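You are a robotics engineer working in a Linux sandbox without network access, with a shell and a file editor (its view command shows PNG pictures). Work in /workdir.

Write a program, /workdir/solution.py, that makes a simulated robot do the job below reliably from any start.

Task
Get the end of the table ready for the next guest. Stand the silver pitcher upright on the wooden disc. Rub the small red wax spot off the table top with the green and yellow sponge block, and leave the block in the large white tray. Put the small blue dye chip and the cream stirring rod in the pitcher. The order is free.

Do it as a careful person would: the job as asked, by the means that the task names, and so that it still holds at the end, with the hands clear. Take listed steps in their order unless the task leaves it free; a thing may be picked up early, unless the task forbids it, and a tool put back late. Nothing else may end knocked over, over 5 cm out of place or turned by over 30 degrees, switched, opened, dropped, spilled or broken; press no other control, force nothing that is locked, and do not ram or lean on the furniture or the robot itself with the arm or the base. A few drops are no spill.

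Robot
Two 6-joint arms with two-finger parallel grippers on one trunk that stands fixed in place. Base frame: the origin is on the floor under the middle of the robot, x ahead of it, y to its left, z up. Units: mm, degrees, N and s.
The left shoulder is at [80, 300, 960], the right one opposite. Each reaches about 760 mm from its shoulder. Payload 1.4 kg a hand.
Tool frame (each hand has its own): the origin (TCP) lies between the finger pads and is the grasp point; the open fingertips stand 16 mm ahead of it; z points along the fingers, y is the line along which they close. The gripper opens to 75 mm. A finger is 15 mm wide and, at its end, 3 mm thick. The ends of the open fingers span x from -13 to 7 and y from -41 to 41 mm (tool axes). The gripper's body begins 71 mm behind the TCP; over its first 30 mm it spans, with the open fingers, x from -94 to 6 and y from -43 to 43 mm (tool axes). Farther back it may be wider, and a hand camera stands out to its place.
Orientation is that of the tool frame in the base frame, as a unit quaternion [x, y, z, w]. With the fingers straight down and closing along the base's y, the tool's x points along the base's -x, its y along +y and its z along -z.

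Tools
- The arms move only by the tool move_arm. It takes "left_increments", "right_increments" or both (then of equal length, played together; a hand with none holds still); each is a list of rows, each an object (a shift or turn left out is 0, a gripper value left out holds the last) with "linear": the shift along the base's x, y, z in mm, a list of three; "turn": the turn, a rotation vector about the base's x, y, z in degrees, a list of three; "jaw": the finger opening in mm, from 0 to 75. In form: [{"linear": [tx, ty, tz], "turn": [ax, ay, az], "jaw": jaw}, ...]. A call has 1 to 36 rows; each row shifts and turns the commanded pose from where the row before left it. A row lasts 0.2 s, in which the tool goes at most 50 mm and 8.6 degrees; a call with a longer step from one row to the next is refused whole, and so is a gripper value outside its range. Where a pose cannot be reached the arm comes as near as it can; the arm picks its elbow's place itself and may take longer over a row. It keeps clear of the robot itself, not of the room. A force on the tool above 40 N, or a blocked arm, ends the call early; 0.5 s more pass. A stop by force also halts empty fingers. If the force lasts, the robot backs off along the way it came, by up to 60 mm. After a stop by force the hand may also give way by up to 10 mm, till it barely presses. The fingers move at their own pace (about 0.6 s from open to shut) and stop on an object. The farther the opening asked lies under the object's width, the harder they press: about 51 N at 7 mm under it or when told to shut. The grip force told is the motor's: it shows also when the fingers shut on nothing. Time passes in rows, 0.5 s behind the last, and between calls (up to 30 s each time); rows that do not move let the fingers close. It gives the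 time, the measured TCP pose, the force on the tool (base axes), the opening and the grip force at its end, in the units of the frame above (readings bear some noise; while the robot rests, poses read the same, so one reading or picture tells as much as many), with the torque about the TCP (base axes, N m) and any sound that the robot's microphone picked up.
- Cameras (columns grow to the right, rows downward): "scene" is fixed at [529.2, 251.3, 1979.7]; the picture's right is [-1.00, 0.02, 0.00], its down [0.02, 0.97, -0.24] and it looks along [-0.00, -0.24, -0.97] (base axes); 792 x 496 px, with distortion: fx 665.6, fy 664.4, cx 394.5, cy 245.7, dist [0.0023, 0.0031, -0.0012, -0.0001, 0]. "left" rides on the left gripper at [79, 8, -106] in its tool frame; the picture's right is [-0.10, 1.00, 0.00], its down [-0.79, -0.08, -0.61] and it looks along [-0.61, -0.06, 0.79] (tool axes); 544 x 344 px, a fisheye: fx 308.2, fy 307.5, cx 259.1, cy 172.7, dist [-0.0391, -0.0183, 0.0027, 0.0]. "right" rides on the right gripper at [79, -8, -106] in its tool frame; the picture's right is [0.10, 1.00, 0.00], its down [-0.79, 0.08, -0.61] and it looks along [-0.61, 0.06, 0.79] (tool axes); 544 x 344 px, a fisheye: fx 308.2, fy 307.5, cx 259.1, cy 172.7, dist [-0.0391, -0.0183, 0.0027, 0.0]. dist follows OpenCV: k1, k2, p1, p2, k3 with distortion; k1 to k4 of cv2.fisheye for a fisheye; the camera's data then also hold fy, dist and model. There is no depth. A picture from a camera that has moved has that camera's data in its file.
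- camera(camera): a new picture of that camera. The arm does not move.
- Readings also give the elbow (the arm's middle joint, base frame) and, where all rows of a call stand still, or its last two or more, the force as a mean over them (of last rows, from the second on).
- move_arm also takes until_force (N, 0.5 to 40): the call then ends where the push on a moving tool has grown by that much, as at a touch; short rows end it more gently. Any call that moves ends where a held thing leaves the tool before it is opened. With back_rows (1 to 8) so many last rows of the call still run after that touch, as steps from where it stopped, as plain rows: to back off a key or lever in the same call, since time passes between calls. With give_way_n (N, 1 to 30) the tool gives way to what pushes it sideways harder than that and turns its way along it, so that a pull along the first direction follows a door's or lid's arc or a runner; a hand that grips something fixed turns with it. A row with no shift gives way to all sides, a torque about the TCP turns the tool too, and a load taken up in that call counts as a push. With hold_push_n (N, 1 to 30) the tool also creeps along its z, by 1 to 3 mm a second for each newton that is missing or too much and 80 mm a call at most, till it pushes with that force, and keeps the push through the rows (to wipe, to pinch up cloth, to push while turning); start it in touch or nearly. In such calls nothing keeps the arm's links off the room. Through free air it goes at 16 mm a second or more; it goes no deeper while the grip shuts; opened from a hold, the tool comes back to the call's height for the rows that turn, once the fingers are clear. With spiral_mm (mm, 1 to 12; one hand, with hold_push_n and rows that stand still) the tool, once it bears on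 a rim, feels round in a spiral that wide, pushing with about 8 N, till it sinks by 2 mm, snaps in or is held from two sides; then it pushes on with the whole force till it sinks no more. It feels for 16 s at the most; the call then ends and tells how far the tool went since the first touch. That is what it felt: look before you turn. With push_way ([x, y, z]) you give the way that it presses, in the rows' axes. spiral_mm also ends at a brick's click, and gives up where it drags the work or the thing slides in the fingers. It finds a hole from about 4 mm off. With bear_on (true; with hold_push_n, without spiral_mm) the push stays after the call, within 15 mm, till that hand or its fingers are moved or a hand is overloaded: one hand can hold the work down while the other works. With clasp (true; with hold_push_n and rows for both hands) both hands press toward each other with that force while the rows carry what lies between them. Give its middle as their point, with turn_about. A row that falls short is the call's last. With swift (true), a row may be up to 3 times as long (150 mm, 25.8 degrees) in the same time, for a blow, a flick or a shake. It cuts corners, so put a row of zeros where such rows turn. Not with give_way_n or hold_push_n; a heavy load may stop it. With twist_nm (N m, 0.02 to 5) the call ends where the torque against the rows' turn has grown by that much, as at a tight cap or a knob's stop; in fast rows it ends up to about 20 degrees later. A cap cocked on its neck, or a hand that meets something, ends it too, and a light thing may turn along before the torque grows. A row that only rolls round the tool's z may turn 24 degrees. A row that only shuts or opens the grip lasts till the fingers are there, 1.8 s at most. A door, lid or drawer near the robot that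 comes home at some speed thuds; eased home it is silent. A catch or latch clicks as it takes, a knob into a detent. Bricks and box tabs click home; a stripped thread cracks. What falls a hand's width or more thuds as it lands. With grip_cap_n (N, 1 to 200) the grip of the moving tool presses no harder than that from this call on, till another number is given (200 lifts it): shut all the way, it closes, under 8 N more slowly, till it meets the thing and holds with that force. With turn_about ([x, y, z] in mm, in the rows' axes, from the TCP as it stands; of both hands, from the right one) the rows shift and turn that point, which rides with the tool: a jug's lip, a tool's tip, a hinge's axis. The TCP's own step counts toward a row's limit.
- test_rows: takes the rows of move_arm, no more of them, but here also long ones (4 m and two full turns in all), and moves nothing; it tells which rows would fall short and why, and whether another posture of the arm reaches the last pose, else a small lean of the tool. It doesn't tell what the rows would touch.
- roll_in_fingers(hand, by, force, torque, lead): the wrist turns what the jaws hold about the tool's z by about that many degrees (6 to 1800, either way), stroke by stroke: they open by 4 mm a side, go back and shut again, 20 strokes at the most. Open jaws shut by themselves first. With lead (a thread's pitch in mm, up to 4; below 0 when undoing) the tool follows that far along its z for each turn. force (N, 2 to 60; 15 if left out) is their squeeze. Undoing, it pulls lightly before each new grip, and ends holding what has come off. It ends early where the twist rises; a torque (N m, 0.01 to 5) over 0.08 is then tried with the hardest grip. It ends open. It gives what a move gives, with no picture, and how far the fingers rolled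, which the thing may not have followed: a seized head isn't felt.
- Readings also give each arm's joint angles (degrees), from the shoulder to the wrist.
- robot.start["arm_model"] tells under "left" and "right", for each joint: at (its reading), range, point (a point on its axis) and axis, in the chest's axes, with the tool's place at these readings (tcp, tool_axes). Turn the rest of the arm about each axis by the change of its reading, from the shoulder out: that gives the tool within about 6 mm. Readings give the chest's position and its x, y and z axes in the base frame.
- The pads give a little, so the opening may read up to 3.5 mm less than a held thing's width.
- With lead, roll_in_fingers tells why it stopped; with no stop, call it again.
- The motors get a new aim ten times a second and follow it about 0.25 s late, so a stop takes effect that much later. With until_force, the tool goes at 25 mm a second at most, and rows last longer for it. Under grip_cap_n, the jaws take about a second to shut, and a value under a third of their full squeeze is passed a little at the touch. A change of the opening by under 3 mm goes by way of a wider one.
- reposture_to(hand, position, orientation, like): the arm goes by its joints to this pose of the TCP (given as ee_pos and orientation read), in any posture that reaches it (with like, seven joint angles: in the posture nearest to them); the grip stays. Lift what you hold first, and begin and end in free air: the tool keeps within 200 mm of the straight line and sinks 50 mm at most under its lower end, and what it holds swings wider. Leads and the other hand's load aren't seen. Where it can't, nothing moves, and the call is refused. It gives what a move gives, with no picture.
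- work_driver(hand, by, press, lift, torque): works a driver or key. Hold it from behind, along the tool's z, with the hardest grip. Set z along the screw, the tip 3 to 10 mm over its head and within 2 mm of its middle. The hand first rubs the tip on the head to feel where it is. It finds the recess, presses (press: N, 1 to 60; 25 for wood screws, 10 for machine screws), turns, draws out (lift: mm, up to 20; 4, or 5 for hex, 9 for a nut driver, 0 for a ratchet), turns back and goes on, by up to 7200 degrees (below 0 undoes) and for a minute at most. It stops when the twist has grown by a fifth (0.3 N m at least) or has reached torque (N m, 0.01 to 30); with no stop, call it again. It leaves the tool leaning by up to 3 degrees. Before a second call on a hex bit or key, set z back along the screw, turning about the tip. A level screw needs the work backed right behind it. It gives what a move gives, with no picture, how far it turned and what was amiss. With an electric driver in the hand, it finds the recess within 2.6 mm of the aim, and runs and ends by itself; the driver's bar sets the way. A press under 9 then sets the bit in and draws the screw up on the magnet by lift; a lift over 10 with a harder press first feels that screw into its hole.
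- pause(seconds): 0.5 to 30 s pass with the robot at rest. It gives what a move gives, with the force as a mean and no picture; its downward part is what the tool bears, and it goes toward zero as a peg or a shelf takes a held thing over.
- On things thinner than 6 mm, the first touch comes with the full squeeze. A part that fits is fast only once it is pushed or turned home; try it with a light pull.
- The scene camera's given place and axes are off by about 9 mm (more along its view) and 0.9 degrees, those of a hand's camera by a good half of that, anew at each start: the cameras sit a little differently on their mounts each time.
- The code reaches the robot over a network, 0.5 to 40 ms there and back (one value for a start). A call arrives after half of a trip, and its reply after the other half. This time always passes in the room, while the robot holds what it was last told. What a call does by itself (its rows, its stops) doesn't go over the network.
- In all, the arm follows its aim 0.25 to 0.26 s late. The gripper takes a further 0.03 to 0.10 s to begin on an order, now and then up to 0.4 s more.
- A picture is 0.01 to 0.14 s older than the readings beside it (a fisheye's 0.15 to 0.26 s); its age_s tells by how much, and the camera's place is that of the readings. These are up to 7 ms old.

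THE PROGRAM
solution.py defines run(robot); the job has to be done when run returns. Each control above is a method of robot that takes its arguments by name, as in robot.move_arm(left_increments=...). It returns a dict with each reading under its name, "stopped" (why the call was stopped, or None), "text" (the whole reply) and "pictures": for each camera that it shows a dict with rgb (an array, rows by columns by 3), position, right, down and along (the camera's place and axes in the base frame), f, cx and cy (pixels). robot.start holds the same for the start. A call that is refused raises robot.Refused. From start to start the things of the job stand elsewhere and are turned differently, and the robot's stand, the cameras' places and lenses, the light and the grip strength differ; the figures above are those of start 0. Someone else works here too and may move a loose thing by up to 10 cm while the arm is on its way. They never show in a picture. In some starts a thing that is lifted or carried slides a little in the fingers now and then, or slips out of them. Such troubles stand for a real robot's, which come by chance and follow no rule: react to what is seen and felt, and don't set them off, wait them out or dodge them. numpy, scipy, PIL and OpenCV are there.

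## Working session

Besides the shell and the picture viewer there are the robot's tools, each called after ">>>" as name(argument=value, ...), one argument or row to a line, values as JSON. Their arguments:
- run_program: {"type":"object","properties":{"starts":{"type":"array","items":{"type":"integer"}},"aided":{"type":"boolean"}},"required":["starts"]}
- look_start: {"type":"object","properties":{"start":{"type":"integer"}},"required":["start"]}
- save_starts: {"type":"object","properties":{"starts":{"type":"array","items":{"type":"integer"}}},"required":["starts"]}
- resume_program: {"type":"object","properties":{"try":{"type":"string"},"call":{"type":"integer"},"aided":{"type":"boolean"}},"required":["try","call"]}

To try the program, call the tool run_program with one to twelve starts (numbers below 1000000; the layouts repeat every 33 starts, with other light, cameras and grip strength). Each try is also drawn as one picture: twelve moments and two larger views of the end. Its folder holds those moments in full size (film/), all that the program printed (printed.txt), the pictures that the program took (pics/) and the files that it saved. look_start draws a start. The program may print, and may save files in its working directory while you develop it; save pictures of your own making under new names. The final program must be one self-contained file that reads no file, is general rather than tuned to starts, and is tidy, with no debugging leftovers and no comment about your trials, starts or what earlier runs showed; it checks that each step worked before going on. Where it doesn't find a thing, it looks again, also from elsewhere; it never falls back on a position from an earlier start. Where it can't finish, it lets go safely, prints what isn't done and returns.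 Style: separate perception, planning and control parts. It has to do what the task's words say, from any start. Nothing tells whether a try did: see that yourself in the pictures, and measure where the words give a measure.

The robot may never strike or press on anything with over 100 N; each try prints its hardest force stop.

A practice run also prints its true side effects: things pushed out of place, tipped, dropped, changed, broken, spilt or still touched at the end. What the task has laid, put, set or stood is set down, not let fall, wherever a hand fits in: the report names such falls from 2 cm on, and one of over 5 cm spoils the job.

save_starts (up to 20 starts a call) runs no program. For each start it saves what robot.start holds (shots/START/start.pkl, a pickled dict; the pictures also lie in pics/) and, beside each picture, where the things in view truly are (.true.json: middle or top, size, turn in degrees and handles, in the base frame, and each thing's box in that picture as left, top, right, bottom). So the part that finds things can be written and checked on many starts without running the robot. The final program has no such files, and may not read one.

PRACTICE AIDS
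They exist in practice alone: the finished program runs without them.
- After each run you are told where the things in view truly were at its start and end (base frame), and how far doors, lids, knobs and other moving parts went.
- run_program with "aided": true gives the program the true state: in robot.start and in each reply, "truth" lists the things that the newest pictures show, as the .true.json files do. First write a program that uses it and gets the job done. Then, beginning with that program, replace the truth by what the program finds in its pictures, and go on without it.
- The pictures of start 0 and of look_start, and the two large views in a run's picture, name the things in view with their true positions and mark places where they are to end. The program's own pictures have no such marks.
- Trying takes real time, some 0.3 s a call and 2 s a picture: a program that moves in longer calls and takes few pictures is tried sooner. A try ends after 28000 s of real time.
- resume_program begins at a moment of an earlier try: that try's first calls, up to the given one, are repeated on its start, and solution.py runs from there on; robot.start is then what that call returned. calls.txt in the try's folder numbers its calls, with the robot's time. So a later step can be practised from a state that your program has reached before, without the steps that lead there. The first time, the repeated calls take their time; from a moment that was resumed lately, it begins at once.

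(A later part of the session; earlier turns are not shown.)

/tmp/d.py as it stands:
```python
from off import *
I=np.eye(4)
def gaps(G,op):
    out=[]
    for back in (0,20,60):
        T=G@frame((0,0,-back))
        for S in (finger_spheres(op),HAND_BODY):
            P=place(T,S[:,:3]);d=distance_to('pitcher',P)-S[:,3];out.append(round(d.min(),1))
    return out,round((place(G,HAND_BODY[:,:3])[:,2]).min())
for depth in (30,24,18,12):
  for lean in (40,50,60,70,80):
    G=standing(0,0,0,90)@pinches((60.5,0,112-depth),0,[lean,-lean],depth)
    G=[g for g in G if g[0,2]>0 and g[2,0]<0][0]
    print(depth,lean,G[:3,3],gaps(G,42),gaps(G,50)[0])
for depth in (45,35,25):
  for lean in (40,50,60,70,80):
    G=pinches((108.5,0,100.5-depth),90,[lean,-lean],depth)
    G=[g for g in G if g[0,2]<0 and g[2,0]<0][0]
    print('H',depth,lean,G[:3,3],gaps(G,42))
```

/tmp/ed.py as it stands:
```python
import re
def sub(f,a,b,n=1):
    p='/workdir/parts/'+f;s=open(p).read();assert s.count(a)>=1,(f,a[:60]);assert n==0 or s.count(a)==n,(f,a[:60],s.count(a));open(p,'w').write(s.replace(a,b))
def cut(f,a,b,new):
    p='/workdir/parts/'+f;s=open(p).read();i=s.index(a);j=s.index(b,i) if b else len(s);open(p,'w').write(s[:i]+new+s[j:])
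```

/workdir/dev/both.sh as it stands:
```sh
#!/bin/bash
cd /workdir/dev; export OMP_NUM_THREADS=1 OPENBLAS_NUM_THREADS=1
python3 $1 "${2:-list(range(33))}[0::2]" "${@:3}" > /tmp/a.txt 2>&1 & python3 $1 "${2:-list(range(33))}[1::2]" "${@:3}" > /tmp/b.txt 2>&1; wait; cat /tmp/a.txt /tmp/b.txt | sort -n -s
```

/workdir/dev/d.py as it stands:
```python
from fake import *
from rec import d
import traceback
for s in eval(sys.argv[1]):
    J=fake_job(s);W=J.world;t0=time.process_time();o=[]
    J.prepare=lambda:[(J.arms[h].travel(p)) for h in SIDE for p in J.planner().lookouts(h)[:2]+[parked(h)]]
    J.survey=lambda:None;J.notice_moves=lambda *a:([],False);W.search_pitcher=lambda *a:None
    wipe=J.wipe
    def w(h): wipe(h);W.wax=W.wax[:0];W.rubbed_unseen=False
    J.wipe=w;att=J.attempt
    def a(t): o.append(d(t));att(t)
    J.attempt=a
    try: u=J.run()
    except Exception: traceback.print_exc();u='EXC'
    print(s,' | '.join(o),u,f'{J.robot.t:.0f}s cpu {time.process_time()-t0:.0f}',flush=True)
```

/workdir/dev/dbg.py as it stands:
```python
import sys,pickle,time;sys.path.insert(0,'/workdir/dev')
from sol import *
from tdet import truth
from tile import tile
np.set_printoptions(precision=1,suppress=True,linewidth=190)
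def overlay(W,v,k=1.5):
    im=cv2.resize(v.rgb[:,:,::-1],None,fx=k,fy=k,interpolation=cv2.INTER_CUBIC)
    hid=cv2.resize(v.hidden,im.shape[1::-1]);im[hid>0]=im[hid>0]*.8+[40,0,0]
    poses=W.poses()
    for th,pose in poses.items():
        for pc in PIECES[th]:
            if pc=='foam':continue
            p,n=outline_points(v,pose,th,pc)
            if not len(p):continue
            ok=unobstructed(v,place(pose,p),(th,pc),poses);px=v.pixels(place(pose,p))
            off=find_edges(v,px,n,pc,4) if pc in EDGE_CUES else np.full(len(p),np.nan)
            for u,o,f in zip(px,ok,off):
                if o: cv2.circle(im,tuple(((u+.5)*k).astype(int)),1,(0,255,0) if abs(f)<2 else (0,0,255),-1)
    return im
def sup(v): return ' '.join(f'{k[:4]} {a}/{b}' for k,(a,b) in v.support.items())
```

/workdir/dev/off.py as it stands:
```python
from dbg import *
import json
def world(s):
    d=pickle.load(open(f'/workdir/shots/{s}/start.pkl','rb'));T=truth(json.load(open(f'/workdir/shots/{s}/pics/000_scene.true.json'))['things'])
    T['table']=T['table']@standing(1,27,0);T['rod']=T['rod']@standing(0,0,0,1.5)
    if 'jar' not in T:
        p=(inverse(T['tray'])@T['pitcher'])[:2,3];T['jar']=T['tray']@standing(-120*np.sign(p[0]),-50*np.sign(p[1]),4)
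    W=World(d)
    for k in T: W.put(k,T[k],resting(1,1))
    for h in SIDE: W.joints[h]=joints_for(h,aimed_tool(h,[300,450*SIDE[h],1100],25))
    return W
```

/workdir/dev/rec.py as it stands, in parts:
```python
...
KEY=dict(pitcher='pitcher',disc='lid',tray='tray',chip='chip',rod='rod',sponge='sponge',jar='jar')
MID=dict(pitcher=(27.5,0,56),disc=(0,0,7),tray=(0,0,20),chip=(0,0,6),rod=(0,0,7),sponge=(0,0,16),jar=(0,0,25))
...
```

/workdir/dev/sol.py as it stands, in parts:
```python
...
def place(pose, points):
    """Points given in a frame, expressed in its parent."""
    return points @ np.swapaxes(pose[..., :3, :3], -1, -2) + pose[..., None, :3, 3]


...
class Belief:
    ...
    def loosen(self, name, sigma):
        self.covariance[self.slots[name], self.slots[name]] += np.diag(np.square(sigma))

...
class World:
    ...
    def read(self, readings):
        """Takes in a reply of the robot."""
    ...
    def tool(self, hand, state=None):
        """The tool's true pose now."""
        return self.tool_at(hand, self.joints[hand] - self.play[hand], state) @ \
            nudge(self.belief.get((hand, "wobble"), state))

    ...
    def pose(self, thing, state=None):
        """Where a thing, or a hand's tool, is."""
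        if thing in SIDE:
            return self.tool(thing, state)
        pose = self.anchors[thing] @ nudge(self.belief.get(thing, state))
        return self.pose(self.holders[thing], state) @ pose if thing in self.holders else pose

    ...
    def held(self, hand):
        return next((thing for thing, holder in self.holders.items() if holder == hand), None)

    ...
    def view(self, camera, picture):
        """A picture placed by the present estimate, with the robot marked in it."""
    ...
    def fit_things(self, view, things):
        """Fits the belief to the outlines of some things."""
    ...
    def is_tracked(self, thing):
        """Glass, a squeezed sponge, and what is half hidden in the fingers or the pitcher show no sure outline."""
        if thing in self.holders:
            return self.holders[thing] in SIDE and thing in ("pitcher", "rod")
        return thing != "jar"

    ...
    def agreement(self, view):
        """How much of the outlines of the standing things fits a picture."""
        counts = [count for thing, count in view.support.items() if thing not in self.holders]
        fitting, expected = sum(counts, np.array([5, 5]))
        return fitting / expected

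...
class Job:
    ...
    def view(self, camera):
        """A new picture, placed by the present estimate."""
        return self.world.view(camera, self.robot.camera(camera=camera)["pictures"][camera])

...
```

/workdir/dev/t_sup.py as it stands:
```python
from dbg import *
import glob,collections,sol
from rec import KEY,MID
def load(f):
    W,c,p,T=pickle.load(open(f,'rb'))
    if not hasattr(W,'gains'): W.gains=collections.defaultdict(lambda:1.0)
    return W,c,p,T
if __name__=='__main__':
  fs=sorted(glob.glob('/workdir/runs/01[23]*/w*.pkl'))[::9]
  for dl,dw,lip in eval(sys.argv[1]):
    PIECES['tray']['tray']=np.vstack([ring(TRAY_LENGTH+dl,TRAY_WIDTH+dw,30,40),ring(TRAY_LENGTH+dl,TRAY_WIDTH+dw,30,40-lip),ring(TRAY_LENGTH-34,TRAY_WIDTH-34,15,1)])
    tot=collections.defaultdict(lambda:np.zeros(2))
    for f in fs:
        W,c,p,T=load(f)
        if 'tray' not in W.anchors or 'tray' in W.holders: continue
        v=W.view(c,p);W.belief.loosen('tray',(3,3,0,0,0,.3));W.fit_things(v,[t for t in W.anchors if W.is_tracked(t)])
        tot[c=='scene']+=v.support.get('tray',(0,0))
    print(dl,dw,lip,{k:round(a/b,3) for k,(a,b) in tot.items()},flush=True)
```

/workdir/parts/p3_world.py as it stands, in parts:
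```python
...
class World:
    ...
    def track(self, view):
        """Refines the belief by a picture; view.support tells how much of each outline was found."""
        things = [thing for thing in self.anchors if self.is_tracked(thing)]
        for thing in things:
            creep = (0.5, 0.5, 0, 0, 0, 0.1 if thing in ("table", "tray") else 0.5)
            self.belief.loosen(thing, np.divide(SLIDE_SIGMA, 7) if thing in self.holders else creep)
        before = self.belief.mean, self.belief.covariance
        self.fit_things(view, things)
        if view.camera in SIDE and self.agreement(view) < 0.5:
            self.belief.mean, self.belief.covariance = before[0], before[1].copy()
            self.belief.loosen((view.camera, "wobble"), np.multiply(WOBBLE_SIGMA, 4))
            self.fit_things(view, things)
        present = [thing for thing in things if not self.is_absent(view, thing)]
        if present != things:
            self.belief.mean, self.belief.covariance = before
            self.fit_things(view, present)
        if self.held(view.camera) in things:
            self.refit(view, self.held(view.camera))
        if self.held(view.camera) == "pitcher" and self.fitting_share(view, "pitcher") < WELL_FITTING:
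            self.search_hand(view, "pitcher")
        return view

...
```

View /workdir/view/t.png

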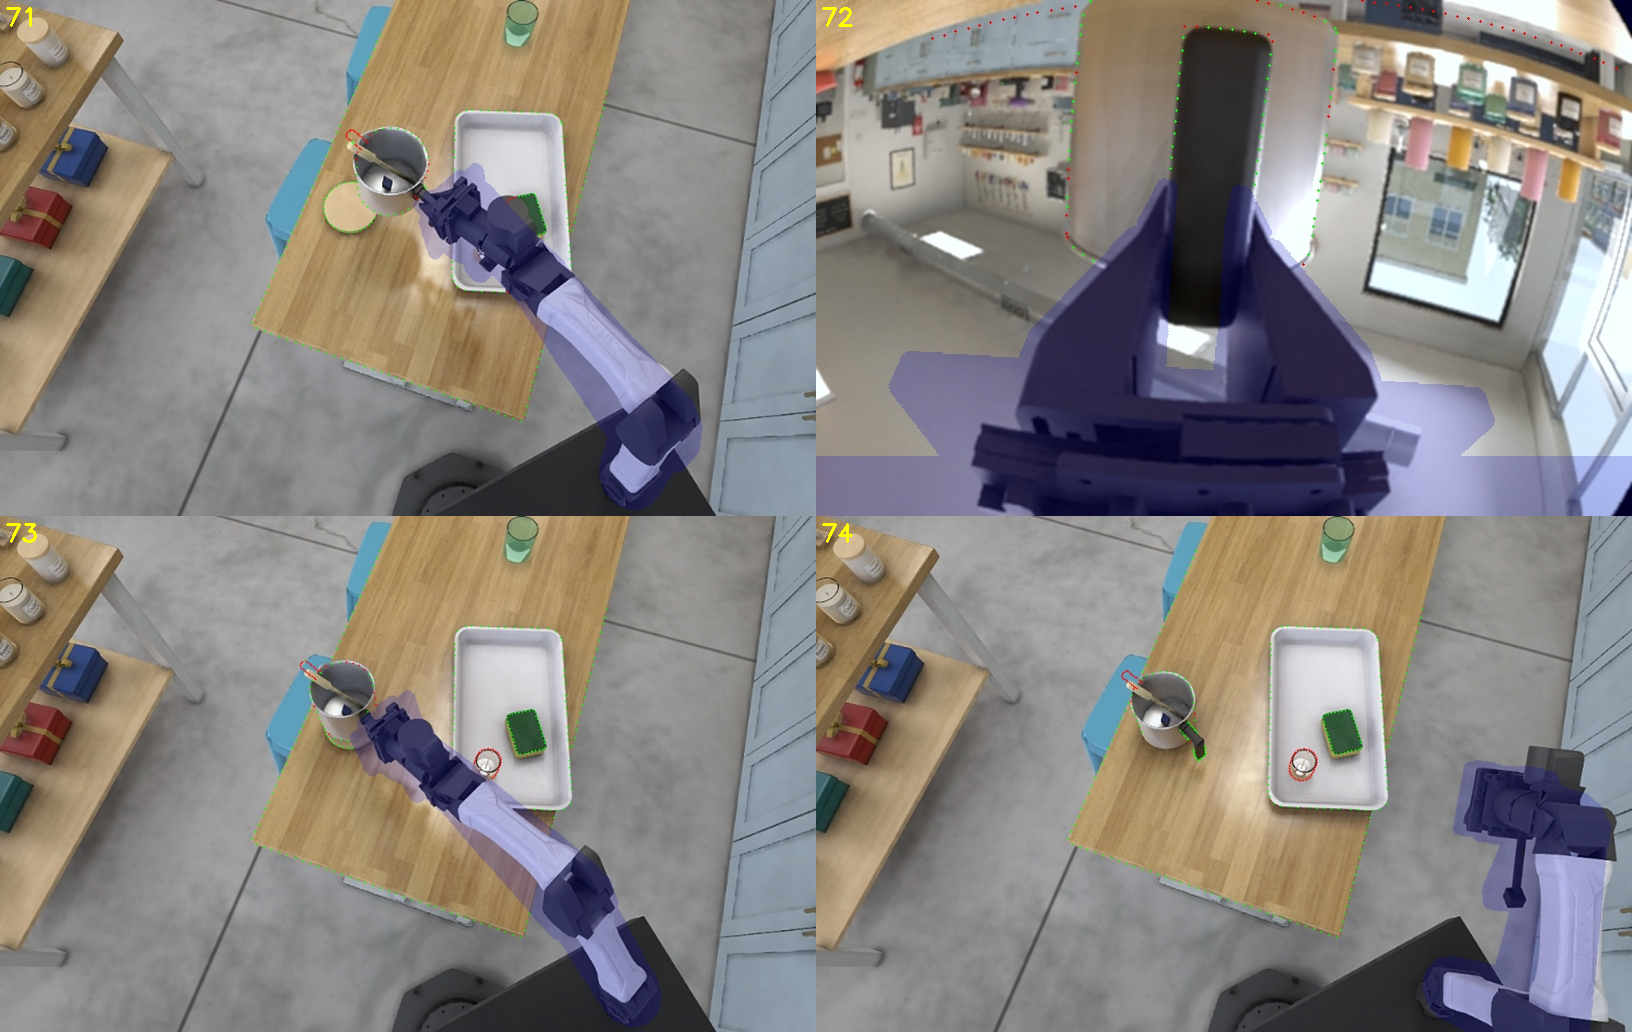

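```bash
cd /workdir/dev && cat > t_agree.py <<'EOF'
from t_sup import *
import copy,re
def err(W,truth,th):
    t=[t for t in truth or [] if KEY[th] in t['name']]
    return place(W.pose(th),np.array([MID[th]],float))[0]-t[0]['centre'] if t else np.full(3,np.nan)
runs=sorted(glob.glob('/workdir/runs/01[39]_*'))
for i in eval(sys.argv[1]):
  if i>=len(runs): continue
  txt=open(runs[i]+'/full.txt').read()
  for f in sorted(glob.glob(runs[i]+'/w*.pkl')):
    W,c,pic,truth=load(f)
    if c not in SIDE or 'table' not in W.anchors or not hasattr(W,'handled') and 0: continue
    v=W.view(c,pic);things=[t for t in W.anchors if W.is_tracked(t)]
    for thing in things:
        creep = (0.5, 0.5, 0, 0, 0, 0.1 if thing in ("table", "tray") else 0.5)
        W.belief.loosen(thing, np.divide(SLIDE_SIGMA, 7) if thing in W.holders else creep)
    before=W.belief.mean,W.belief.covariance.copy();W.fit_things(v,things);a=W.agreement(v)
    if a>=.5: continue
    t0=W.tool(c);s0=sup(v);th=W.held(c);e0=err(W,truth,th)-err(W,truth,'tray') if th else ''
    W.belief.mean,W.belief.covariance=before;W.belief.loosen((c,'wobble'),np.multiply(WOBBLE_SIGMA,4));W.fit_things(v,things)
    print(i,f.split('/')[-2][:3]+f.split('/')[-2][9:],f[-7:-4],th,'%.2f -> %.2f'%(a,W.agreement(v)),(W.tool(c)-t0)[:3,3],e0,err(W,truth,th)-err(W,truth,'tray') if th else '',sup(v),flush=True)
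EOF
time bash both.sh t_agree.py "list(range(24))" | cut -c1-170 | sort -k5,5 -k7,7 | awk '{print}' | sort -s -k7,7n
```

```text
20 0195133 061 rod 0.33 -> 0.32 [-0.4  0.  -0.1] [-6.4 -1.7  1.1] [-7.  -1.6  0.9] tabl 1/14 rod 8/34
17 01917318 021 pitcher 0.34 -> 0.34 [ 0.2 -0.2  0.6] [ 2.9 -0.  -1.9] [ 2.8 -0.1 -1.2] tabl 3/3 tray 6/33 pitc 47/66
14 01914242 020 pitcher 0.25 -> 0.37 [-0.1  2.   2.2] [-3.1 -3.7 -7.3] [-2.8 -0.8 -3.7] tray 2/14 pitc 70/87
8 0136166 083 pitcher 0.33 -> 0.37 [0.1 0.1 0.2] [13.2 12.2 51.1] [12.5 12.9 52.3] tabl 14/47 pitc 19/89
7 0135133 027 pitcher 0.41 -> 0.39 [-0.2 -0.8  1.6] [-2.4 -4.7 -3.7] [-2.3 -5.7 -1.6] tabl 6/26 disc 5/8 chip 7/26 rod 25/40 tray 6/32 pitc 35/50
2 01311272 020 pitcher 0.24 -> 0.42 [-0.1  2.6  2.5] [-1.5 -6.9 -5.3] [-1.8 -3.5 -1.5] tray 3/14 pitc 78/95
20 0195133 027 pitcher 0.45 -> 0.42 [ 1.9 -1.9  1.8] [ 0.9  0.2 -0.7] [ 3.8 -2.2  2.5] tabl 3/27 disc 16/20 chip 9/25 rod 27/42 tray 4/35 pitc 36/61
8 0136166 079 pitcher 0.45 -> 0.43 [ 4.4 -7.3 -3.4] [96.3 -3.1 50.8] [102.1 -11.2  48.8] tabl 18/30 disc 2/22 tray 9/22 pitc 20/86
20 0195133 059 rod 0.45 -> 0.45 [ 0.   0.2 -0.2] [-8.3 -2.5 -0.2] [-8.1 -2.5 -0.4] tabl 5/17 rod 17/35
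19 0194109 034 pitcher 0.35 -> 0.46 [ 7.3 -1.1 -0.3] [-4.2 -0.3 -7.1] [ 3.2  1.4 -5.6] tabl 4/4 tray 10/32 pitc 52/64
7 0135133 025 None 0.42 -> 0.46 [-5.  -1.4  1.1]   tabl 0/20 disc 9/10 chip 7/24 rod 23/39 tray 14/35 spon 10/12 pitc 27/63
20 0195133 072 pitcher 0.37 -> 0.47 [-0.5 -0.6 -3.2] [ 0.6 -2.1  1.3] [ 0.2 -2.7 -1.9] tabl 16/40 pitc 57/94
7 0135133 029 None 0.48 -> 0.47 [0.6 1.3 0.8]   tabl 17/33 chip 8/25 tray 3/14 pitc 28/53
15 01915250 009 None 0.45 -> 0.48 [ 1.5  0.9 -0.4]   tabl 12/61 tray 19/27 pitc 10/12 disc 2/4 spon 30/42 chip 0/17 rod 15/25
11 0139220 022 sponge 0.47 -> 0.49 [ 1.3  2.8 -0.3] [3.1 0.1 4.5] [4.7 2.8 4.1] tabl 28/44 disc 8/17 chip 3/24 spon 5/47
11 0139220 020 sponge 0.49 -> 0.49 [-0.3 -0.1  0.6] [ 4.3 -1.4  3.6] [ 3.6 -1.7  4.1] tabl 24/41 tray 20/26 disc 2/7 rod 13/52 spon 4/48
20 0195133 069 pitcher 0.42 -> 0.50 [ 0.6  1.8 -1.4] [ 2.2 -2.9 -2.5] [ 3.  -1.  -3.5] tabl 5/19 tray 6/22 spon 14/14 pitc 86/94
17 01917318 018 None 0.42 -> 0.51 [-1.5  0.4 -2.1]   tray 3/20 pitc 45/79
15 01915250 007 None 0.50 -> 0.52 [ 3.6  3.5 -1.6]   tabl 5/49 tray 18/25 pitc 14/22 disc 15/15 spon 35/37 chip 0/16 rod 11/28
0 01310246 058 pitcher 0.26 -> 0.54 [-0.3 -1.5 -7. ] [-15.   -6.1 -11.4] [-17.3  -8.2 -17.2] tabl 29/58 disc 7/13 pitc 13/54
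0 01310246 056 None 0.30 -> 0.59 [ -1.8   3.2 -11.3]   tabl 27/50 disc 6/12 pitc 43/71
22 0198190 067 pitcher 0.24 -> 0.62 [ 1.1 -1.9  4.4] [ 4.1 -1.1 -8. ] [ 5.3 -2.8 -2.5] tabl 36/52 disc 9/24 rod 2/9 pitc 73/84
1 0131030 041 None 0.49 -> 0.64 [3.6 4.1 5.3]   tabl 6/17 tray 24/46 spon 7/7 pitc 58/61 rod 19/51
17 01917318 049 rod 0.45 -> 0.67 [ 5.7 -9.3  1.2] [6.7 3.3 0.2] [12.6 -5.9  0.9] tabl 44/63 tray 5/12 disc 1/11 pitc 28/32 rod 14/22
15 01915250 027 pitcher 0.39 -> 0.70 [-0.2 -0.2  3.2] [-3.9  0.2 -5.9] [-3. -0. -1.] tabl 11/11 tray 0/7 pitc 58/66
4 0132060 075 pitcher 0.25 -> 0.75 [ 1.3 -1.   4.9] [-0.3 -2.5 -5.3] [ 1.  -3.7 -0.7] tabl 9/9 disc 10/18 pitc 65/87
17 01917318 020 pitcher 0.36 -> 0.78 [0.5 0.2 2.2] [-1.1  3.1 -4.6] [ 0.1  3.5 -1.3] tray 2/4 pitc 48/64
21 0196166 050 rod 0.45 -> 0.85 [ 0.7 -4.9  2.3] [ 0.  -3.3 -1.2] [ 1.1 -8.1  0.4] tabl 54/54 disc 27/27 pitc 7/9 tray 0/15 rod 18/27
2 01311272 062 rod 0.46 -> 0.87 [ 0.7 -2.7  5.1] [-0.8 -7.9 -2.5] [  0.8 -11.1   0.4] tabl 50/51 tray 0/7 pitc 21/24 rod 3/4
18 0193084 064 None 0.42 -> 0.88 [0.1 2.5 7. ]   tabl 20/24 disc 6/13 pitc 54/57 spon 20/20 tray 28/33 rod 4/14
18 0193084 069 pitcher 0.23 -> 0.90 [0.1 1.1 7. ] [ -0.4  -4.  -10.2] [ 0.2 -2.8 -1.1] tabl 24/25 disc 14/14 tray 18/24 pitc 75/79
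1 0131030 021 pitcher 0.19 -> 0.91 [ 4.6 -0.9  3.1] [ 2.  -1.6 -0. ] [ 7.  -2.2  4.3] tabl 11/12 tray 18/22 disc 25/26 pitc 50/77
4 0132060 061 rod 0.48 -> 0.92 [-0.5 -4.3  2. ] [ 4.4 -1.1 -1.4] [ 4.1 -5.4  0.1] tabl 51/53 disc 16/16 tray 4/8 pitc 3/4 rod 16/24
14 01914242 056 pitcher 0.22 -> 0.93 [1.7 0.4 5.1] [-3.4 -6.4 -8.4] [-1.5 -6.1 -1.9] tabl 30/30 tray 16/19 disc 15/17 spon 3/3 pitc 62/84
real	6m6.169s
user	8m54.859s
sys	0m3.415s
```

```bash
cd /workdir/dev && python3 - <<'EOF'
from ed import *
sub('p3_world.py','''        if present != things:
''','''        if present != things or self.agreement(view) < 0.55:
''')
EOF
python3 build.py; bash both.sh d.py "[8,11]" | cut -c1-300; python3 -c "
print([(s,s%33) for s in (18356,19382,20414,21439,22464,23487,24511,25536,26561,27585,28610)])"
```

```text
Traceback (most recent call last):
  File "/workdir/dev/d.py", line 13, in <module>
    try: u=J.run()
           ~~~~~^^
  File "/workdir/dev/sol.py", line 2433, in run
    self.prepare()
    ~~~~~~~~~~~~^^
  File "/workdir/dev/d.py", line 6, in <lambda>
    J.prepare=lambda:[(J.arms[h].travel(p)) for h in SIDE for p in J.planner().lookouts(h)[:2]+[parked(h)]]
                       ~~~~~~~~~~~~~~~~^^^
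  File "/workdir/dev/sol.py", line 2363, in travel
    raise Trouble(f"the {hand} arm has no free way")
sol.Trouble: the left arm has no free way
Traceback (most recent call last):
  File "/workdir/dev/d.py", line 13, in <module>
    try: u=J.run()
           ~~~~~^^
  File "/workdir/dev/sol.py", line 2433, in run
    self.prepare()
    ~~~~~~~~~~~~^^
  File "/workdir/dev/d.py", line 6, in <lambda>
    J.prepare=lambda:[(J.arms[h].travel(p)) for h in SIDE for p in J.planner().lookouts(h)[:2]+[parked(h)]]
                       ~~~~~~~~~~~~~~~~^^^
  File "/workdir/dev/sol.py", line 2363, in travel
    raise Trouble(f"the {hand} arm has no free way")
sol.Trouble: the left arm has no free way
8  EXC 0s cpu 0
11  EXC 0s cpu 0
[(18356, 8), (19382, 11), (20414, 20), (21439, 22), (22464, 24), (23487, 24), (24511, 25), (25536, 27), (26561, 29), (27585, 30), (28610, 32)]
```

```bash
cd /workdir/dev && sed -i 's/J.planner().lookouts(h)\[:2\]+\[parked(h)\]/[*J.planner().lookouts(h)[:2],parked(h)]/' d.py && bash both.sh d.py "[8,11]" | cut -c1-300; grep -n "lookouts" ../parts/*.py
```

```text
8 sponge>wax>table 0.3 r/10 | pitcher>disc 0.0 r/62H | chip>pitcher 0.7 r/22 | rod>pitcher 0.5 l/27 | sponge>tray 2.5 r/45 [] 217s cpu 102
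11 sponge>wax>table 0.4 r/10 | pitcher>disc 1.0 r/54+10 | sponge>tray 1.2 r/38 | chip>pitcher 0.2 l/22 | rod>pitcher 0.4 l/24 [] 213s cpu 28
../parts/p5_plan.py:375:    def lookouts(self, hand):
../parts/p7_job.py:102:            for posture in self.planner().lookouts(hand)[:2]:
../parts/p7_job.py:135:            for posture in self.planner().lookouts(hand):
```

>>> run_program(
  starts=[18356,19382,20414,21439,22463,23487,24511,25536,26561,27585,28610,9220],
  aided=true,
)

```text
start 18356: the program ran to its end; ended at 428 s after 194 calls; force stops 0; side effects: none; picture: runs/020_start18356/film.png
truly, at the start (base frame, mm): pouring pitcher middle [697.0, -386.0, 960.0], turned 175.0 degrees; large wooden lid middle [470.0, 59.0, 907.0], turned -111.0 degrees; sponge middle [479.0, -387.0, 916.0]; work tray middle [768.0, -287.0, 920.0], turned 165.0 degrees; dye chip middle [524.0, -152.0, 906.0], turned 135.0 degrees; stirring rod middle [347.0, 57.0, 907.0], turned 180.0 degrees
truly, at the end (base frame, mm): pouring pitcher middle [445.0, 55.0, 970.0], turned -169.0 degrees; large wooden lid middle [470.0, 59.0, 907.0], turned -111.0 degrees; sponge middle [709.0, -420.0, 920.0]; work tray middle [760.0, -291.0, 920.0], turned 167.0 degrees; dye chip middle [492.0, 86.0, 924.0], turned -150.0 degrees; stirring rod middle [473.0, 68.0, 984.0], turned 72.0 degrees
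STEP #14 t32 sponge>wax>table 0.3 r/10
STEP #45 t96 pitcher>disc 0.0 r/62H
STEP #75 t163 chip>pitcher 0.7 r/22
STEP #106 t224 rod>pitcher 0.5 l/27
STEP #134 t283 tray>table 2.5 r/34
STEP #150 t344 sponge>tray 0.7 r/30
STEP #177 t393 tray>table 0.4 r/34
The job is done. t=428 cpu 187

start 19382: the program ran to its end; ended at 337 s after 157 calls; force stops 0; side effects: none; picture: runs/020_start19382/film.png
truly, at the start (base frame, mm): pouring pitcher middle [654.0, -127.0, 960.0], turned 105.0 degrees; large wooden lid middle [473.0, 139.0, 907.0], turned 69.0 degrees; sponge middle [391.0, -250.0, 916.0]; work tray middle [771.0, -159.0, 920.0], turned 95.0 degrees; dye chip middle [407.0, -39.0, 906.0], turned -77.0 degrees; stirring rod middle [347.0, 157.0, 907.0], turned 180.0 degrees
truly, at the end (base frame, mm): pouring pitcher middle [460.0, 153.0, 970.0], turned 153.0 degrees; large wooden lid middle [473.0, 139.0, 907.0], turned 69.0 degrees; sponge middle [653.0, -212.0, 920.0]; work tray middle [771.0, -160.0, 920.0], turned 95.0 degrees; dye chip middle [511.0, 142.0, 924.0], turned -24.0 degrees; stirring rod middle [479.0, 135.0, 984.0], turned -58.0 degrees
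STEP #14 t33 sponge>wax>table 0.4 r/0
STEP #45 t97 pitcher>disc 0.3 r/48+10
STEP #77 t167 sponge>tray 1.1 r/38
STEP #103 t218 chip>pitcher 0.2 l/22
STEP #129 t273 rod>pitcher 0.7 l/38
The job is done. t=337 cpu 100

start 20414: the program ran to its end; ended at 381 s after 176 calls; force stops 0; side effects: none; picture: runs/020_start20414/film.png
truly, at the start (base frame, mm): pouring pitcher middle [686.0, -474.0, 960.0], turned -135.0 degrees; large wooden lid middle [801.0, -87.0, 907.0], turned 133.0 degrees; sponge middle [351.0, -222.0, 916.0]; work tray middle [657.0, -356.0, 920.0], turned -145.0 degrees; dye chip middle [598.0, -35.0, 906.0], turned -142.0 degrees; stirring rod middle [640.0, 149.0, 907.0], turned 135.0 degrees; votive jar middle [630.0, -229.0, 929.0], turned -145.0 degrees; extra long wick middle [630.0, -228.0, 968.0], turned -145.0 degrees
truly, at the end (base frame, mm): pouring pitcher middle [773.0, -85.0, 970.0], turned -176.0 degrees; large wooden lid middle [801.0, -87.0, 907.0], turned 133.0 degrees; sponge middle [620.0, -330.0, 920.0]; work tray middle [659.0, -355.0, 920.0], turned -145.0 degrees; dye chip middle [800.0, -89.0, 924.0], turned 169.0 degrees; stirring rod middle [804.0, -92.0, 984.0], turned 8.0 degrees; extra long wick middle [631.0, -228.0, 968.0], turned -145.0 degrees; votive jar middle [631.0, -228.0, 929.0], turned -145.0 degrees
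STEP #14 t33 sponge>wax>tray 1.7 r/30
STEP #52 t118 pitcher>table 1.9 r/60+10
STEP #85 t188 chip>pitcher 0.7 r/41
STEP #112 t252 rod>pitcher 3.7 l/38+10
STEP #146 t324 pitcher>disc 0.3 r/68H
The job is done. t=381 cpu 109

start 21439: the program ran to its end; ended at 522 s after 275 calls; force stops 0; side effects: none; picture: runs/020_start21439/film.png
truly, at the start (base frame, mm): pouring pitcher middle [616.0, -197.0, 960.0], turned 100.0 degrees; large wooden lid middle [707.0, 3.0, 907.0], turned -118.0 degrees; sponge middle [424.0, -284.0, 916.0]; work tray middle [730.0, -240.0, 920.0], turned 90.0 degrees; dye chip middle [527.0, 4.0, 906.0], turned -3.0 degrees; stirring rod middle [397.0, 157.0, 907.0], turned 180.0 degrees
truly, at the end (base frame, mm): pouring pitcher middle [698.0, 24.0, 970.0], turned 123.0 degrees; large wooden lid middle [707.0, 3.0, 907.0], turned -118.0 degrees; sponge middle [608.0, -241.0, 920.0]; work tray middle [730.0, -241.0, 920.0], turned 90.0 degrees; dye chip middle [717.0, 0.0, 924.0], turned 20.0 degrees; stirring rod middle [717.0, 8.0, 984.0], turned -88.0 degrees
STEP #23 t32 sponge>wax>table 0.3 r/10
STEP #58 t104 pitcher>table 0.0 r/48
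STEP #90 t170 sponge>tray 0.8 r/30
STEP #119 t226 chip>pitcher 0.4 r/30
STEP #148 t282 rod>pitcher 1.0 l/0
   RECOVER #192 the grip missed
STEP #197 t374 rod>pitcher 1.5 l/48
   !! pouring pitcher moved [ 407. -226.  956.] -> [ 419. -242.  956.] before look 57
STEP #239 t459 pitcher>disc 0.0 l/62H
The job is done. t=522 cpu 121

start 22463: the program ran to its end; ended at 403 s after 186 calls; force stops 0; side effects: none; picture: runs/020_start22463/film.png
truly, at the start (base frame, mm): pouring pitcher middle [654.0, -148.0, 960.0], turned 79.0 degrees; large wooden lid middle [639.0, 133.0, 907.0], turned 54.0 degrees; sponge middle [412.0, -267.0, 916.0]; work tray middle [745.0, -229.0, 920.0], turned 69.0 degrees; dye chip middle [465.0, 38.0, 906.0], turned 103.0 degrees; stirring rod middle [347.0, 157.0, 907.0], turned 180.0 degrees
truly, at the end (base frame, mm): pouring pitcher middle [625.0, 156.0, 970.0], turned 122.0 degrees; large wooden lid middle [639.0, 133.0, 907.0], turned 54.0 degrees; sponge middle [626.0, -203.0, 920.0]; work tray middle [745.0, -229.0, 920.0], turned 69.0 degrees; dye chip middle [644.0, 145.0, 924.0], turned -145.0 degrees; stirring rod middle [631.0, 134.0, 984.0], turned 38.0 degrees
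STEP #14 t32 sponge>wax>table 0.3 r/10
STEP #45 t102 pitcher>table 0.3 r/48+10
STEP #71 t165 sponge>tray 1.3 r/45
STEP #98 t221 chip>pitcher 0.9 r/41
STEP #127 t281 pitcher>disc 0.0 l/62H
STEP #157 t340 rod>pitcher 0.8 l/38
The job is done. t=403 cpu 112

start 23487: the program ran to its end; ended at 474 s after 231 calls; force stops 1, the hardest at 60 N; side effects: none; picture: runs/020_start23487/film.png
truly, at the start (base frame, mm): pouring pitcher middle [630.0, -510.0, 960.0], turned -123.0 degrees; large wooden lid middle [778.0, -38.0, 907.0], turned 3.0 degrees; sponge middle [371.0, -228.0, 916.0]; work tray middle [576.0, -401.0, 920.0], turned -133.0 degrees; dye chip middle [600.0, -88.0, 906.0], turned -160.0 degrees; stirring rod middle [640.0, 149.0, 907.0], turned 135.0 degrees; extra long wick middle [523.0, -282.0, 968.0], turned -133.0 degrees; votive jar middle [523.0, -282.0, 929.0], turned -133.0 degrees
truly, at the end (base frame, mm): pouring pitcher middle [750.0, -43.0, 970.0], turned -169.0 degrees; large wooden lid middle [778.0, -38.0, 907.0], turned 2.0 degrees; sponge middle [518.0, -399.0, 920.0]; work tray middle [578.0, -400.0, 920.0], turned -133.0 degrees; dye chip middle [782.0, -37.0, 924.0], turned 170.0 degrees; stirring rod middle [772.0, -44.0, 984.0], turned -30.0 degrees; extra long wick middle [524.0, -282.0, 968.0], turned -133.0 degrees; votive jar middle [524.0, -282.0, 929.0], turned -133.0 degrees
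STEP #14 t33 sponge>wax>tray 0.4 r/20
STEP #50 t110 pitcher>table 0.3 r/48+10
STEP #77 t167 chip>pitcher 0.6 r/36
STEP #105 t229 rod>pitcher 3.4 l/38
STEP #141 t305 pitcher>disc 0.0 r/62H
   RECOVER #161 no place for it is in reach
STEP #182 t383 pitcher>disc 0.6 r/74H
   RECOVER #189 the right arm was stopped: stopped in row 9 (right hand): the force on the tool passed its limit at 60 N (the readings are from after the stop); the commanded pose is now the measured one
   !! pouring pitcher moved [ 368. -115.  956.] -> [422. -60. 956.] before look 57
STEP #194 t412 pitcher>disc 0.7 r/62H
The job is done. t=474 cpu 120

start 24511: the program ran to its end; ended at 856 s after 374 calls; force stops 0; side effects: none; picture: runs/020_start24511/film.png
truly, at the start (base frame, mm): pouring pitcher middle [641.0, -114.0, 960.0], turned 99.0 degrees; large wooden lid middle [711.0, 180.0, 907.0], turned 12.0 degrees; sponge middle [430.0, -255.0, 929.0]; work tray middle [754.0, -158.0, 920.0], turned 89.0 degrees; dye chip middle [461.0, 190.0, 906.0], turned 59.0 degrees; stirring rod middle [397.0, 207.0, 907.0], turned 180.0 degrees
truly, at the end (base frame, mm): pouring pitcher middle [404.0, -81.0, 956.0], turned 148.0 degrees; large wooden lid middle [711.0, 180.0, 907.0], turned 12.0 degrees; sponge middle [423.0, 31.0, 916.0]; work tray middle [754.0, -158.0, 920.0], turned 89.0 degrees; dye chip middle [499.0, 111.0, 906.0], turned 93.0 degrees; stirring rod middle [387.0, 205.0, 907.0], turned 23.0 degrees
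STEP #22 t38 sponge>wax>table 0.4 r/20
STEP #60 t113 pitcher>table 0.3 r/48+10
STEP #86 t181 chip>pitcher 0.2 l/12
   NOTICED chip (['chip'], False) look 25 pit(-11,9,-0) dis(-6,5,-0) tra(-14,5,0) chi(0,-1,0) rod(-6,11,0) spo(-10,9,-0)
   RECOVER #90 the chip has been moved
   !! stirring rod moved [397. 207. 907.] -> [387. 205. 907.] before look 26
STEP #98 t214 chip>pitcher 0.2 l/12
   !! dye chip moved [461. 190. 906.] -> [516. 116. 906.] before look 27
   NOTICED chip (['chip'], False) look 28 pit(-11,9,-0) dis(-6,5,-0) tra(-14,4,0) chi(-7,8,0) rod(-7,11,0) spo(-10,9,0)
   RECOVER #102 the chip has been moved
STEP #110 t246 chip>pitcher 0.3 l/22
   RECOVER #135 the grip missed
STEP #143 t324 chip>pitcher 0.5 l/30
   RECOVER #160 the grip missed
STEP #166 t378 chip>pitcher 0.3 l/22
   RECOVER #191 the grip missed
STEP #199 t455 chip>pitcher 0.5 l/22
   RECOVER #224 the grip missed
STEP #232 t531 chip>pitcher 0.5 l/22
   RECOVER #257 the grip missed
STEP #265 t609 chip>pitcher 0.5 l/30
   RECOVER #290 the grip missed
STEP #298 t687 rod>pitcher 0.5 l/27
   RECOVER #323 the grip missed
STEP #330 t760 rod>pitcher 0.7 l/36
   RECOVER #346 the grip missed
STEP #352 t807 rod>pitcher 0.9 l/42
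   RECOVER #368 the grip missed
Not done: time cap; the sponge is not in the tray; the chip is not seen in the pitcher; the rod is not seen in the pitcher; the pitcher is not on the disc. t=856 cpu 203

start 25536: the program ran to its end; ended at 415 s after 203 calls; force stops 0; side effects: none; picture: runs/020_start25536/film.png
truly, at the start (base frame, mm): pouring pitcher middle [666.0, -97.0, 960.0], turned 100.0 degrees; large wooden lid middle [667.0, 109.0, 907.0], turned -163.0 degrees; sponge middle [488.0, -220.0, 916.0]; work tray middle [780.0, -140.0, 920.0], turned 90.0 degrees; dye chip middle [578.0, 246.0, 906.0], turned 176.0 degrees; stirring rod middle [447.0, 257.0, 907.0], turned 180.0 degrees
truly, at the end (base frame, mm): pouring pitcher middle [651.0, 134.0, 970.0], turned 121.0 degrees; large wooden lid middle [667.0, 109.0, 907.0], turned -163.0 degrees; sponge middle [659.0, -181.0, 920.0]; work tray middle [780.0, -141.0, 920.0], turned 90.0 degrees; dye chip middle [665.0, 82.0, 924.0], turned 125.0 degrees; stirring rod middle [656.0, 109.0, 984.0], turned -169.0 degrees
STEP #14 t32 sponge>wax>table 0.7 r/30
STEP #48 t107 pitcher>table 1.1 r/54+10
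STEP #75 t165 chip>pitcher 0.4 l/22
STEP #106 t227 rod>pitcher 0.5 l/27
STEP #136 t294 pitcher>disc 0.0 l/62H
STEP #171 t357 sponge>tray 1.2 r/38
The job is done. t=415 cpu 105

start 26561: the program ran to its end; ended at 487 s after 229 calls; force stops 0; side effects: none; picture: runs/020_start26561/film.png
truly, at the start (base frame, mm): pouring pitcher middle [604.0, -74.0, 960.0], turned 86.0 degrees; large wooden lid middle [600.0, 147.0, 907.0], turned -61.0 degrees; sponge middle [401.0, -199.0, 916.0]; work tray middle [704.0, -143.0, 920.0], turned 76.0 degrees; dye chip middle [408.0, 18.0, 906.0], turned -86.0 degrees; stirring rod middle [347.0, 207.0, 907.0], turned 180.0 degrees
truly, at the end (base frame, mm): pouring pitcher middle [618.0, 169.0, 970.0], turned 58.0 degrees; large wooden lid middle [600.0, 147.0, 907.0], turned -61.0 degrees; sponge middle [580.0, -152.0, 920.0]; work tray middle [704.0, -143.0, 920.0], turned 76.0 degrees; dye chip middle [643.0, 134.0, 924.0], turned -40.0 degrees; stirring rod middle [606.0, 138.0, 984.0], turned -32.0 degrees
STEP #14 t34 sponge>wax>table 0.3 r/10
STEP #45 t98 pitcher>table 0.4 r/48+10
STEP #72 t163 sponge>tray 0.9 r/38
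STEP #99 t214 chip>pitcher 0.1 l/12
   !! pouring pitcher moved [459. 181. 956.] -> [471. 114. 956.] before look 33
   NOTICED chip (['pitcher'], False) look 34 pit(0,3,0) dis(1,3,-0) tra(-0,5,0) chi(1,1,0) rod(0,2,-0) spo(0,3,0)
   RECOVER #103 the pitcher has been moved
STEP #108 t246 pitcher>disc 0.0 l/48
STEP #138 t313 chip>pitcher 1.1 l/12
STEP #166 t368 rod>pitcher 0.5 l/12
Not done: the chip is not seen in the pitcher. t=487 cpu 153

start 27585: the program ran to its end; ended at 467 s after 219 calls; force stops 0; side effects: none; picture: runs/020_start27585/film.png
truly, at the start (base frame, mm): pouring pitcher middle [624.0, -304.0, 960.0], turned 50.0 degrees; large wooden lid middle [758.0, -65.0, 907.0], turned -49.0 degrees; sponge middle [349.0, -235.0, 916.0]; work tray middle [665.0, -418.0, 920.0], turned 40.0 degrees; dye chip middle [580.0, -20.0, 906.0], turned -56.0 degrees; stirring rod middle [640.0, 149.0, 907.0], turned 135.0 degrees; votive jar middle [705.0, -542.0, 929.0], turned 40.0 degrees; extra long wick middle [705.0, -542.0, 968.0], turned 40.0 degrees
truly, at the end (base frame, mm): pouring pitcher middle [729.0, -69.0, 970.0], turned -172.0 degrees; large wooden lid middle [758.0, -65.0, 907.0], turned -49.0 degrees; sponge middle [581.0, -353.0, 920.0]; work tray middle [665.0, -418.0, 920.0], turned 40.0 degrees; dye chip middle [780.0, -75.0, 924.0], turned -60.0 degrees; stirring rod middle [766.0, -72.0, 985.0], turned -18.0 degrees; extra long wick middle [705.0, -542.0, 968.0], turned 40.0 degrees
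STEP #14 t34 sponge>wax>table 0.4 r/20
STEP #45 t105 pitcher>table 0.0 r/48
STEP #71 t161 sponge>tray 0.7 r/30
STEP #98 t214 pitcher>table 0.0 l/62H
STEP #124 t277 chip>pitcher 0.9 l/41
STEP #156 t342 rod>pitcher 0.7 l/38
STEP #189 t410 pitcher>disc 0.0 r/62H
The job is done. t=467 cpu 137

start 28610: the program ran to its end; ended at 446 s after 195 calls; force stops 0; side effects: none; picture: runs/020_start28610/film.png
truly, at the start (base frame, mm): pouring pitcher middle [679.0, -35.0, 960.0], turned 102.0 degrees; large wooden lid middle [539.0, 204.0, 907.0], turned 172.0 degrees; sponge middle [387.0, -206.0, 916.0]; work tray middle [794.0, -74.0, 920.0], turned 92.0 degrees; dye chip middle [404.0, 233.0, 906.0], turned -67.0 degrees; stirring rod middle [347.0, 257.0, 907.0], turned 180.0 degrees
truly, at the end (base frame, mm): pouring pitcher middle [513.0, 196.0, 970.0], turned -168.0 degrees; large wooden lid middle [539.0, 204.0, 907.0], turned 172.0 degrees; sponge middle [676.0, -117.0, 920.0]; work tray middle [794.0, -74.0, 920.0], turned 92.0 degrees; dye chip middle [581.0, 204.0, 927.0], turned -169.0 degrees; stirring rod middle [545.0, 194.0, 985.0], turned -23.0 degrees
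STEP #14 t34 sponge>wax>table 0.3 r/10
STEP #45 t101 pitcher>table 2.0 r/60+10
STEP #71 t172 sponge>tray 1.6 r/45
STEP #97 t224 pitcher>disc 0.0 l/40
   !! pouring pitcher moved [352.  68. 956.] -> [408.  27. 956.] before look 35
   NOTICED pitcher (['pitcher'], False) look 36 pit(8,11,-0) dis(-10,-1,-0) tra(-12,-0,0) chi(-9,-1,0) rod(-9,-2,-0) spo(-12,-1,0)
   RECOVER #104 the pitcher has been moved
STEP #109 t258 pitcher>disc 0.0 l/40
STEP #138 t327 chip>pitcher 0.1 l/12
STEP #167 t387 rod>pitcher 0.4 l/12
The job is done. t=446 cpu 147

start 9220: the program ran to its end; ended at 465 s after 219 calls; force stops 0; side effects: none; picture: runs/020_start9220/film.png
truly, at the start (base frame, mm): pouring pitcher middle [609.0, -470.0, 960.0], turned 149.0 degrees; large wooden lid middle [711.0, -63.0, 907.0], turned -164.0 degrees; sponge middle [371.0, -190.0, 916.0]; work tray middle [716.0, -412.0, 920.0], turned 139.0 degrees; dye chip middle [658.0, 74.0, 906.0], turned -88.0 degrees; stirring rod middle [640.0, 149.0, 907.0], turned 135.0 degrees
truly, at the end (base frame, mm): pouring pitcher middle [686.0, -51.0, 970.0], turned 155.0 degrees; large wooden lid middle [711.0, -63.0, 907.0], turned -164.0 degrees; sponge middle [621.0, -497.0, 920.0]; work tray middle [718.0, -414.0, 920.0], turned 140.0 degrees; dye chip middle [726.0, -85.0, 924.0], turned -89.0 degrees; stirring rod middle [708.0, -70.0, 984.0], turned -61.0 degrees
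STEP #14 t33 sponge>wax>table 0.4 r/20
STEP #46 t104 pitcher>table 0.0 r/62H
STEP #75 t169 sponge>tray 1.2 r/38
STEP #100 t219 chip>pitcher 1.4 l/49
   !! dye chip moved [658.  74. 906.] -> [625.  23. 906.] before look 35
   NOTICED chip (['chip'], False) look 36 pit(0,0,-0) dis(-2,0,-1) tra(-3,2,0) chi(-1,0,-0) rod(-1,-1,0) spo(-3,4,0)
   RECOVER #107 the chip has been moved
STEP #112 t254 chip>pitcher 1.2 l/45
STEP #145 t324 rod>pitcher 2.9 l/38
STEP #185 t405 pitcher>disc 0.0 l/62H
The job is done. t=465 cpu 135
```

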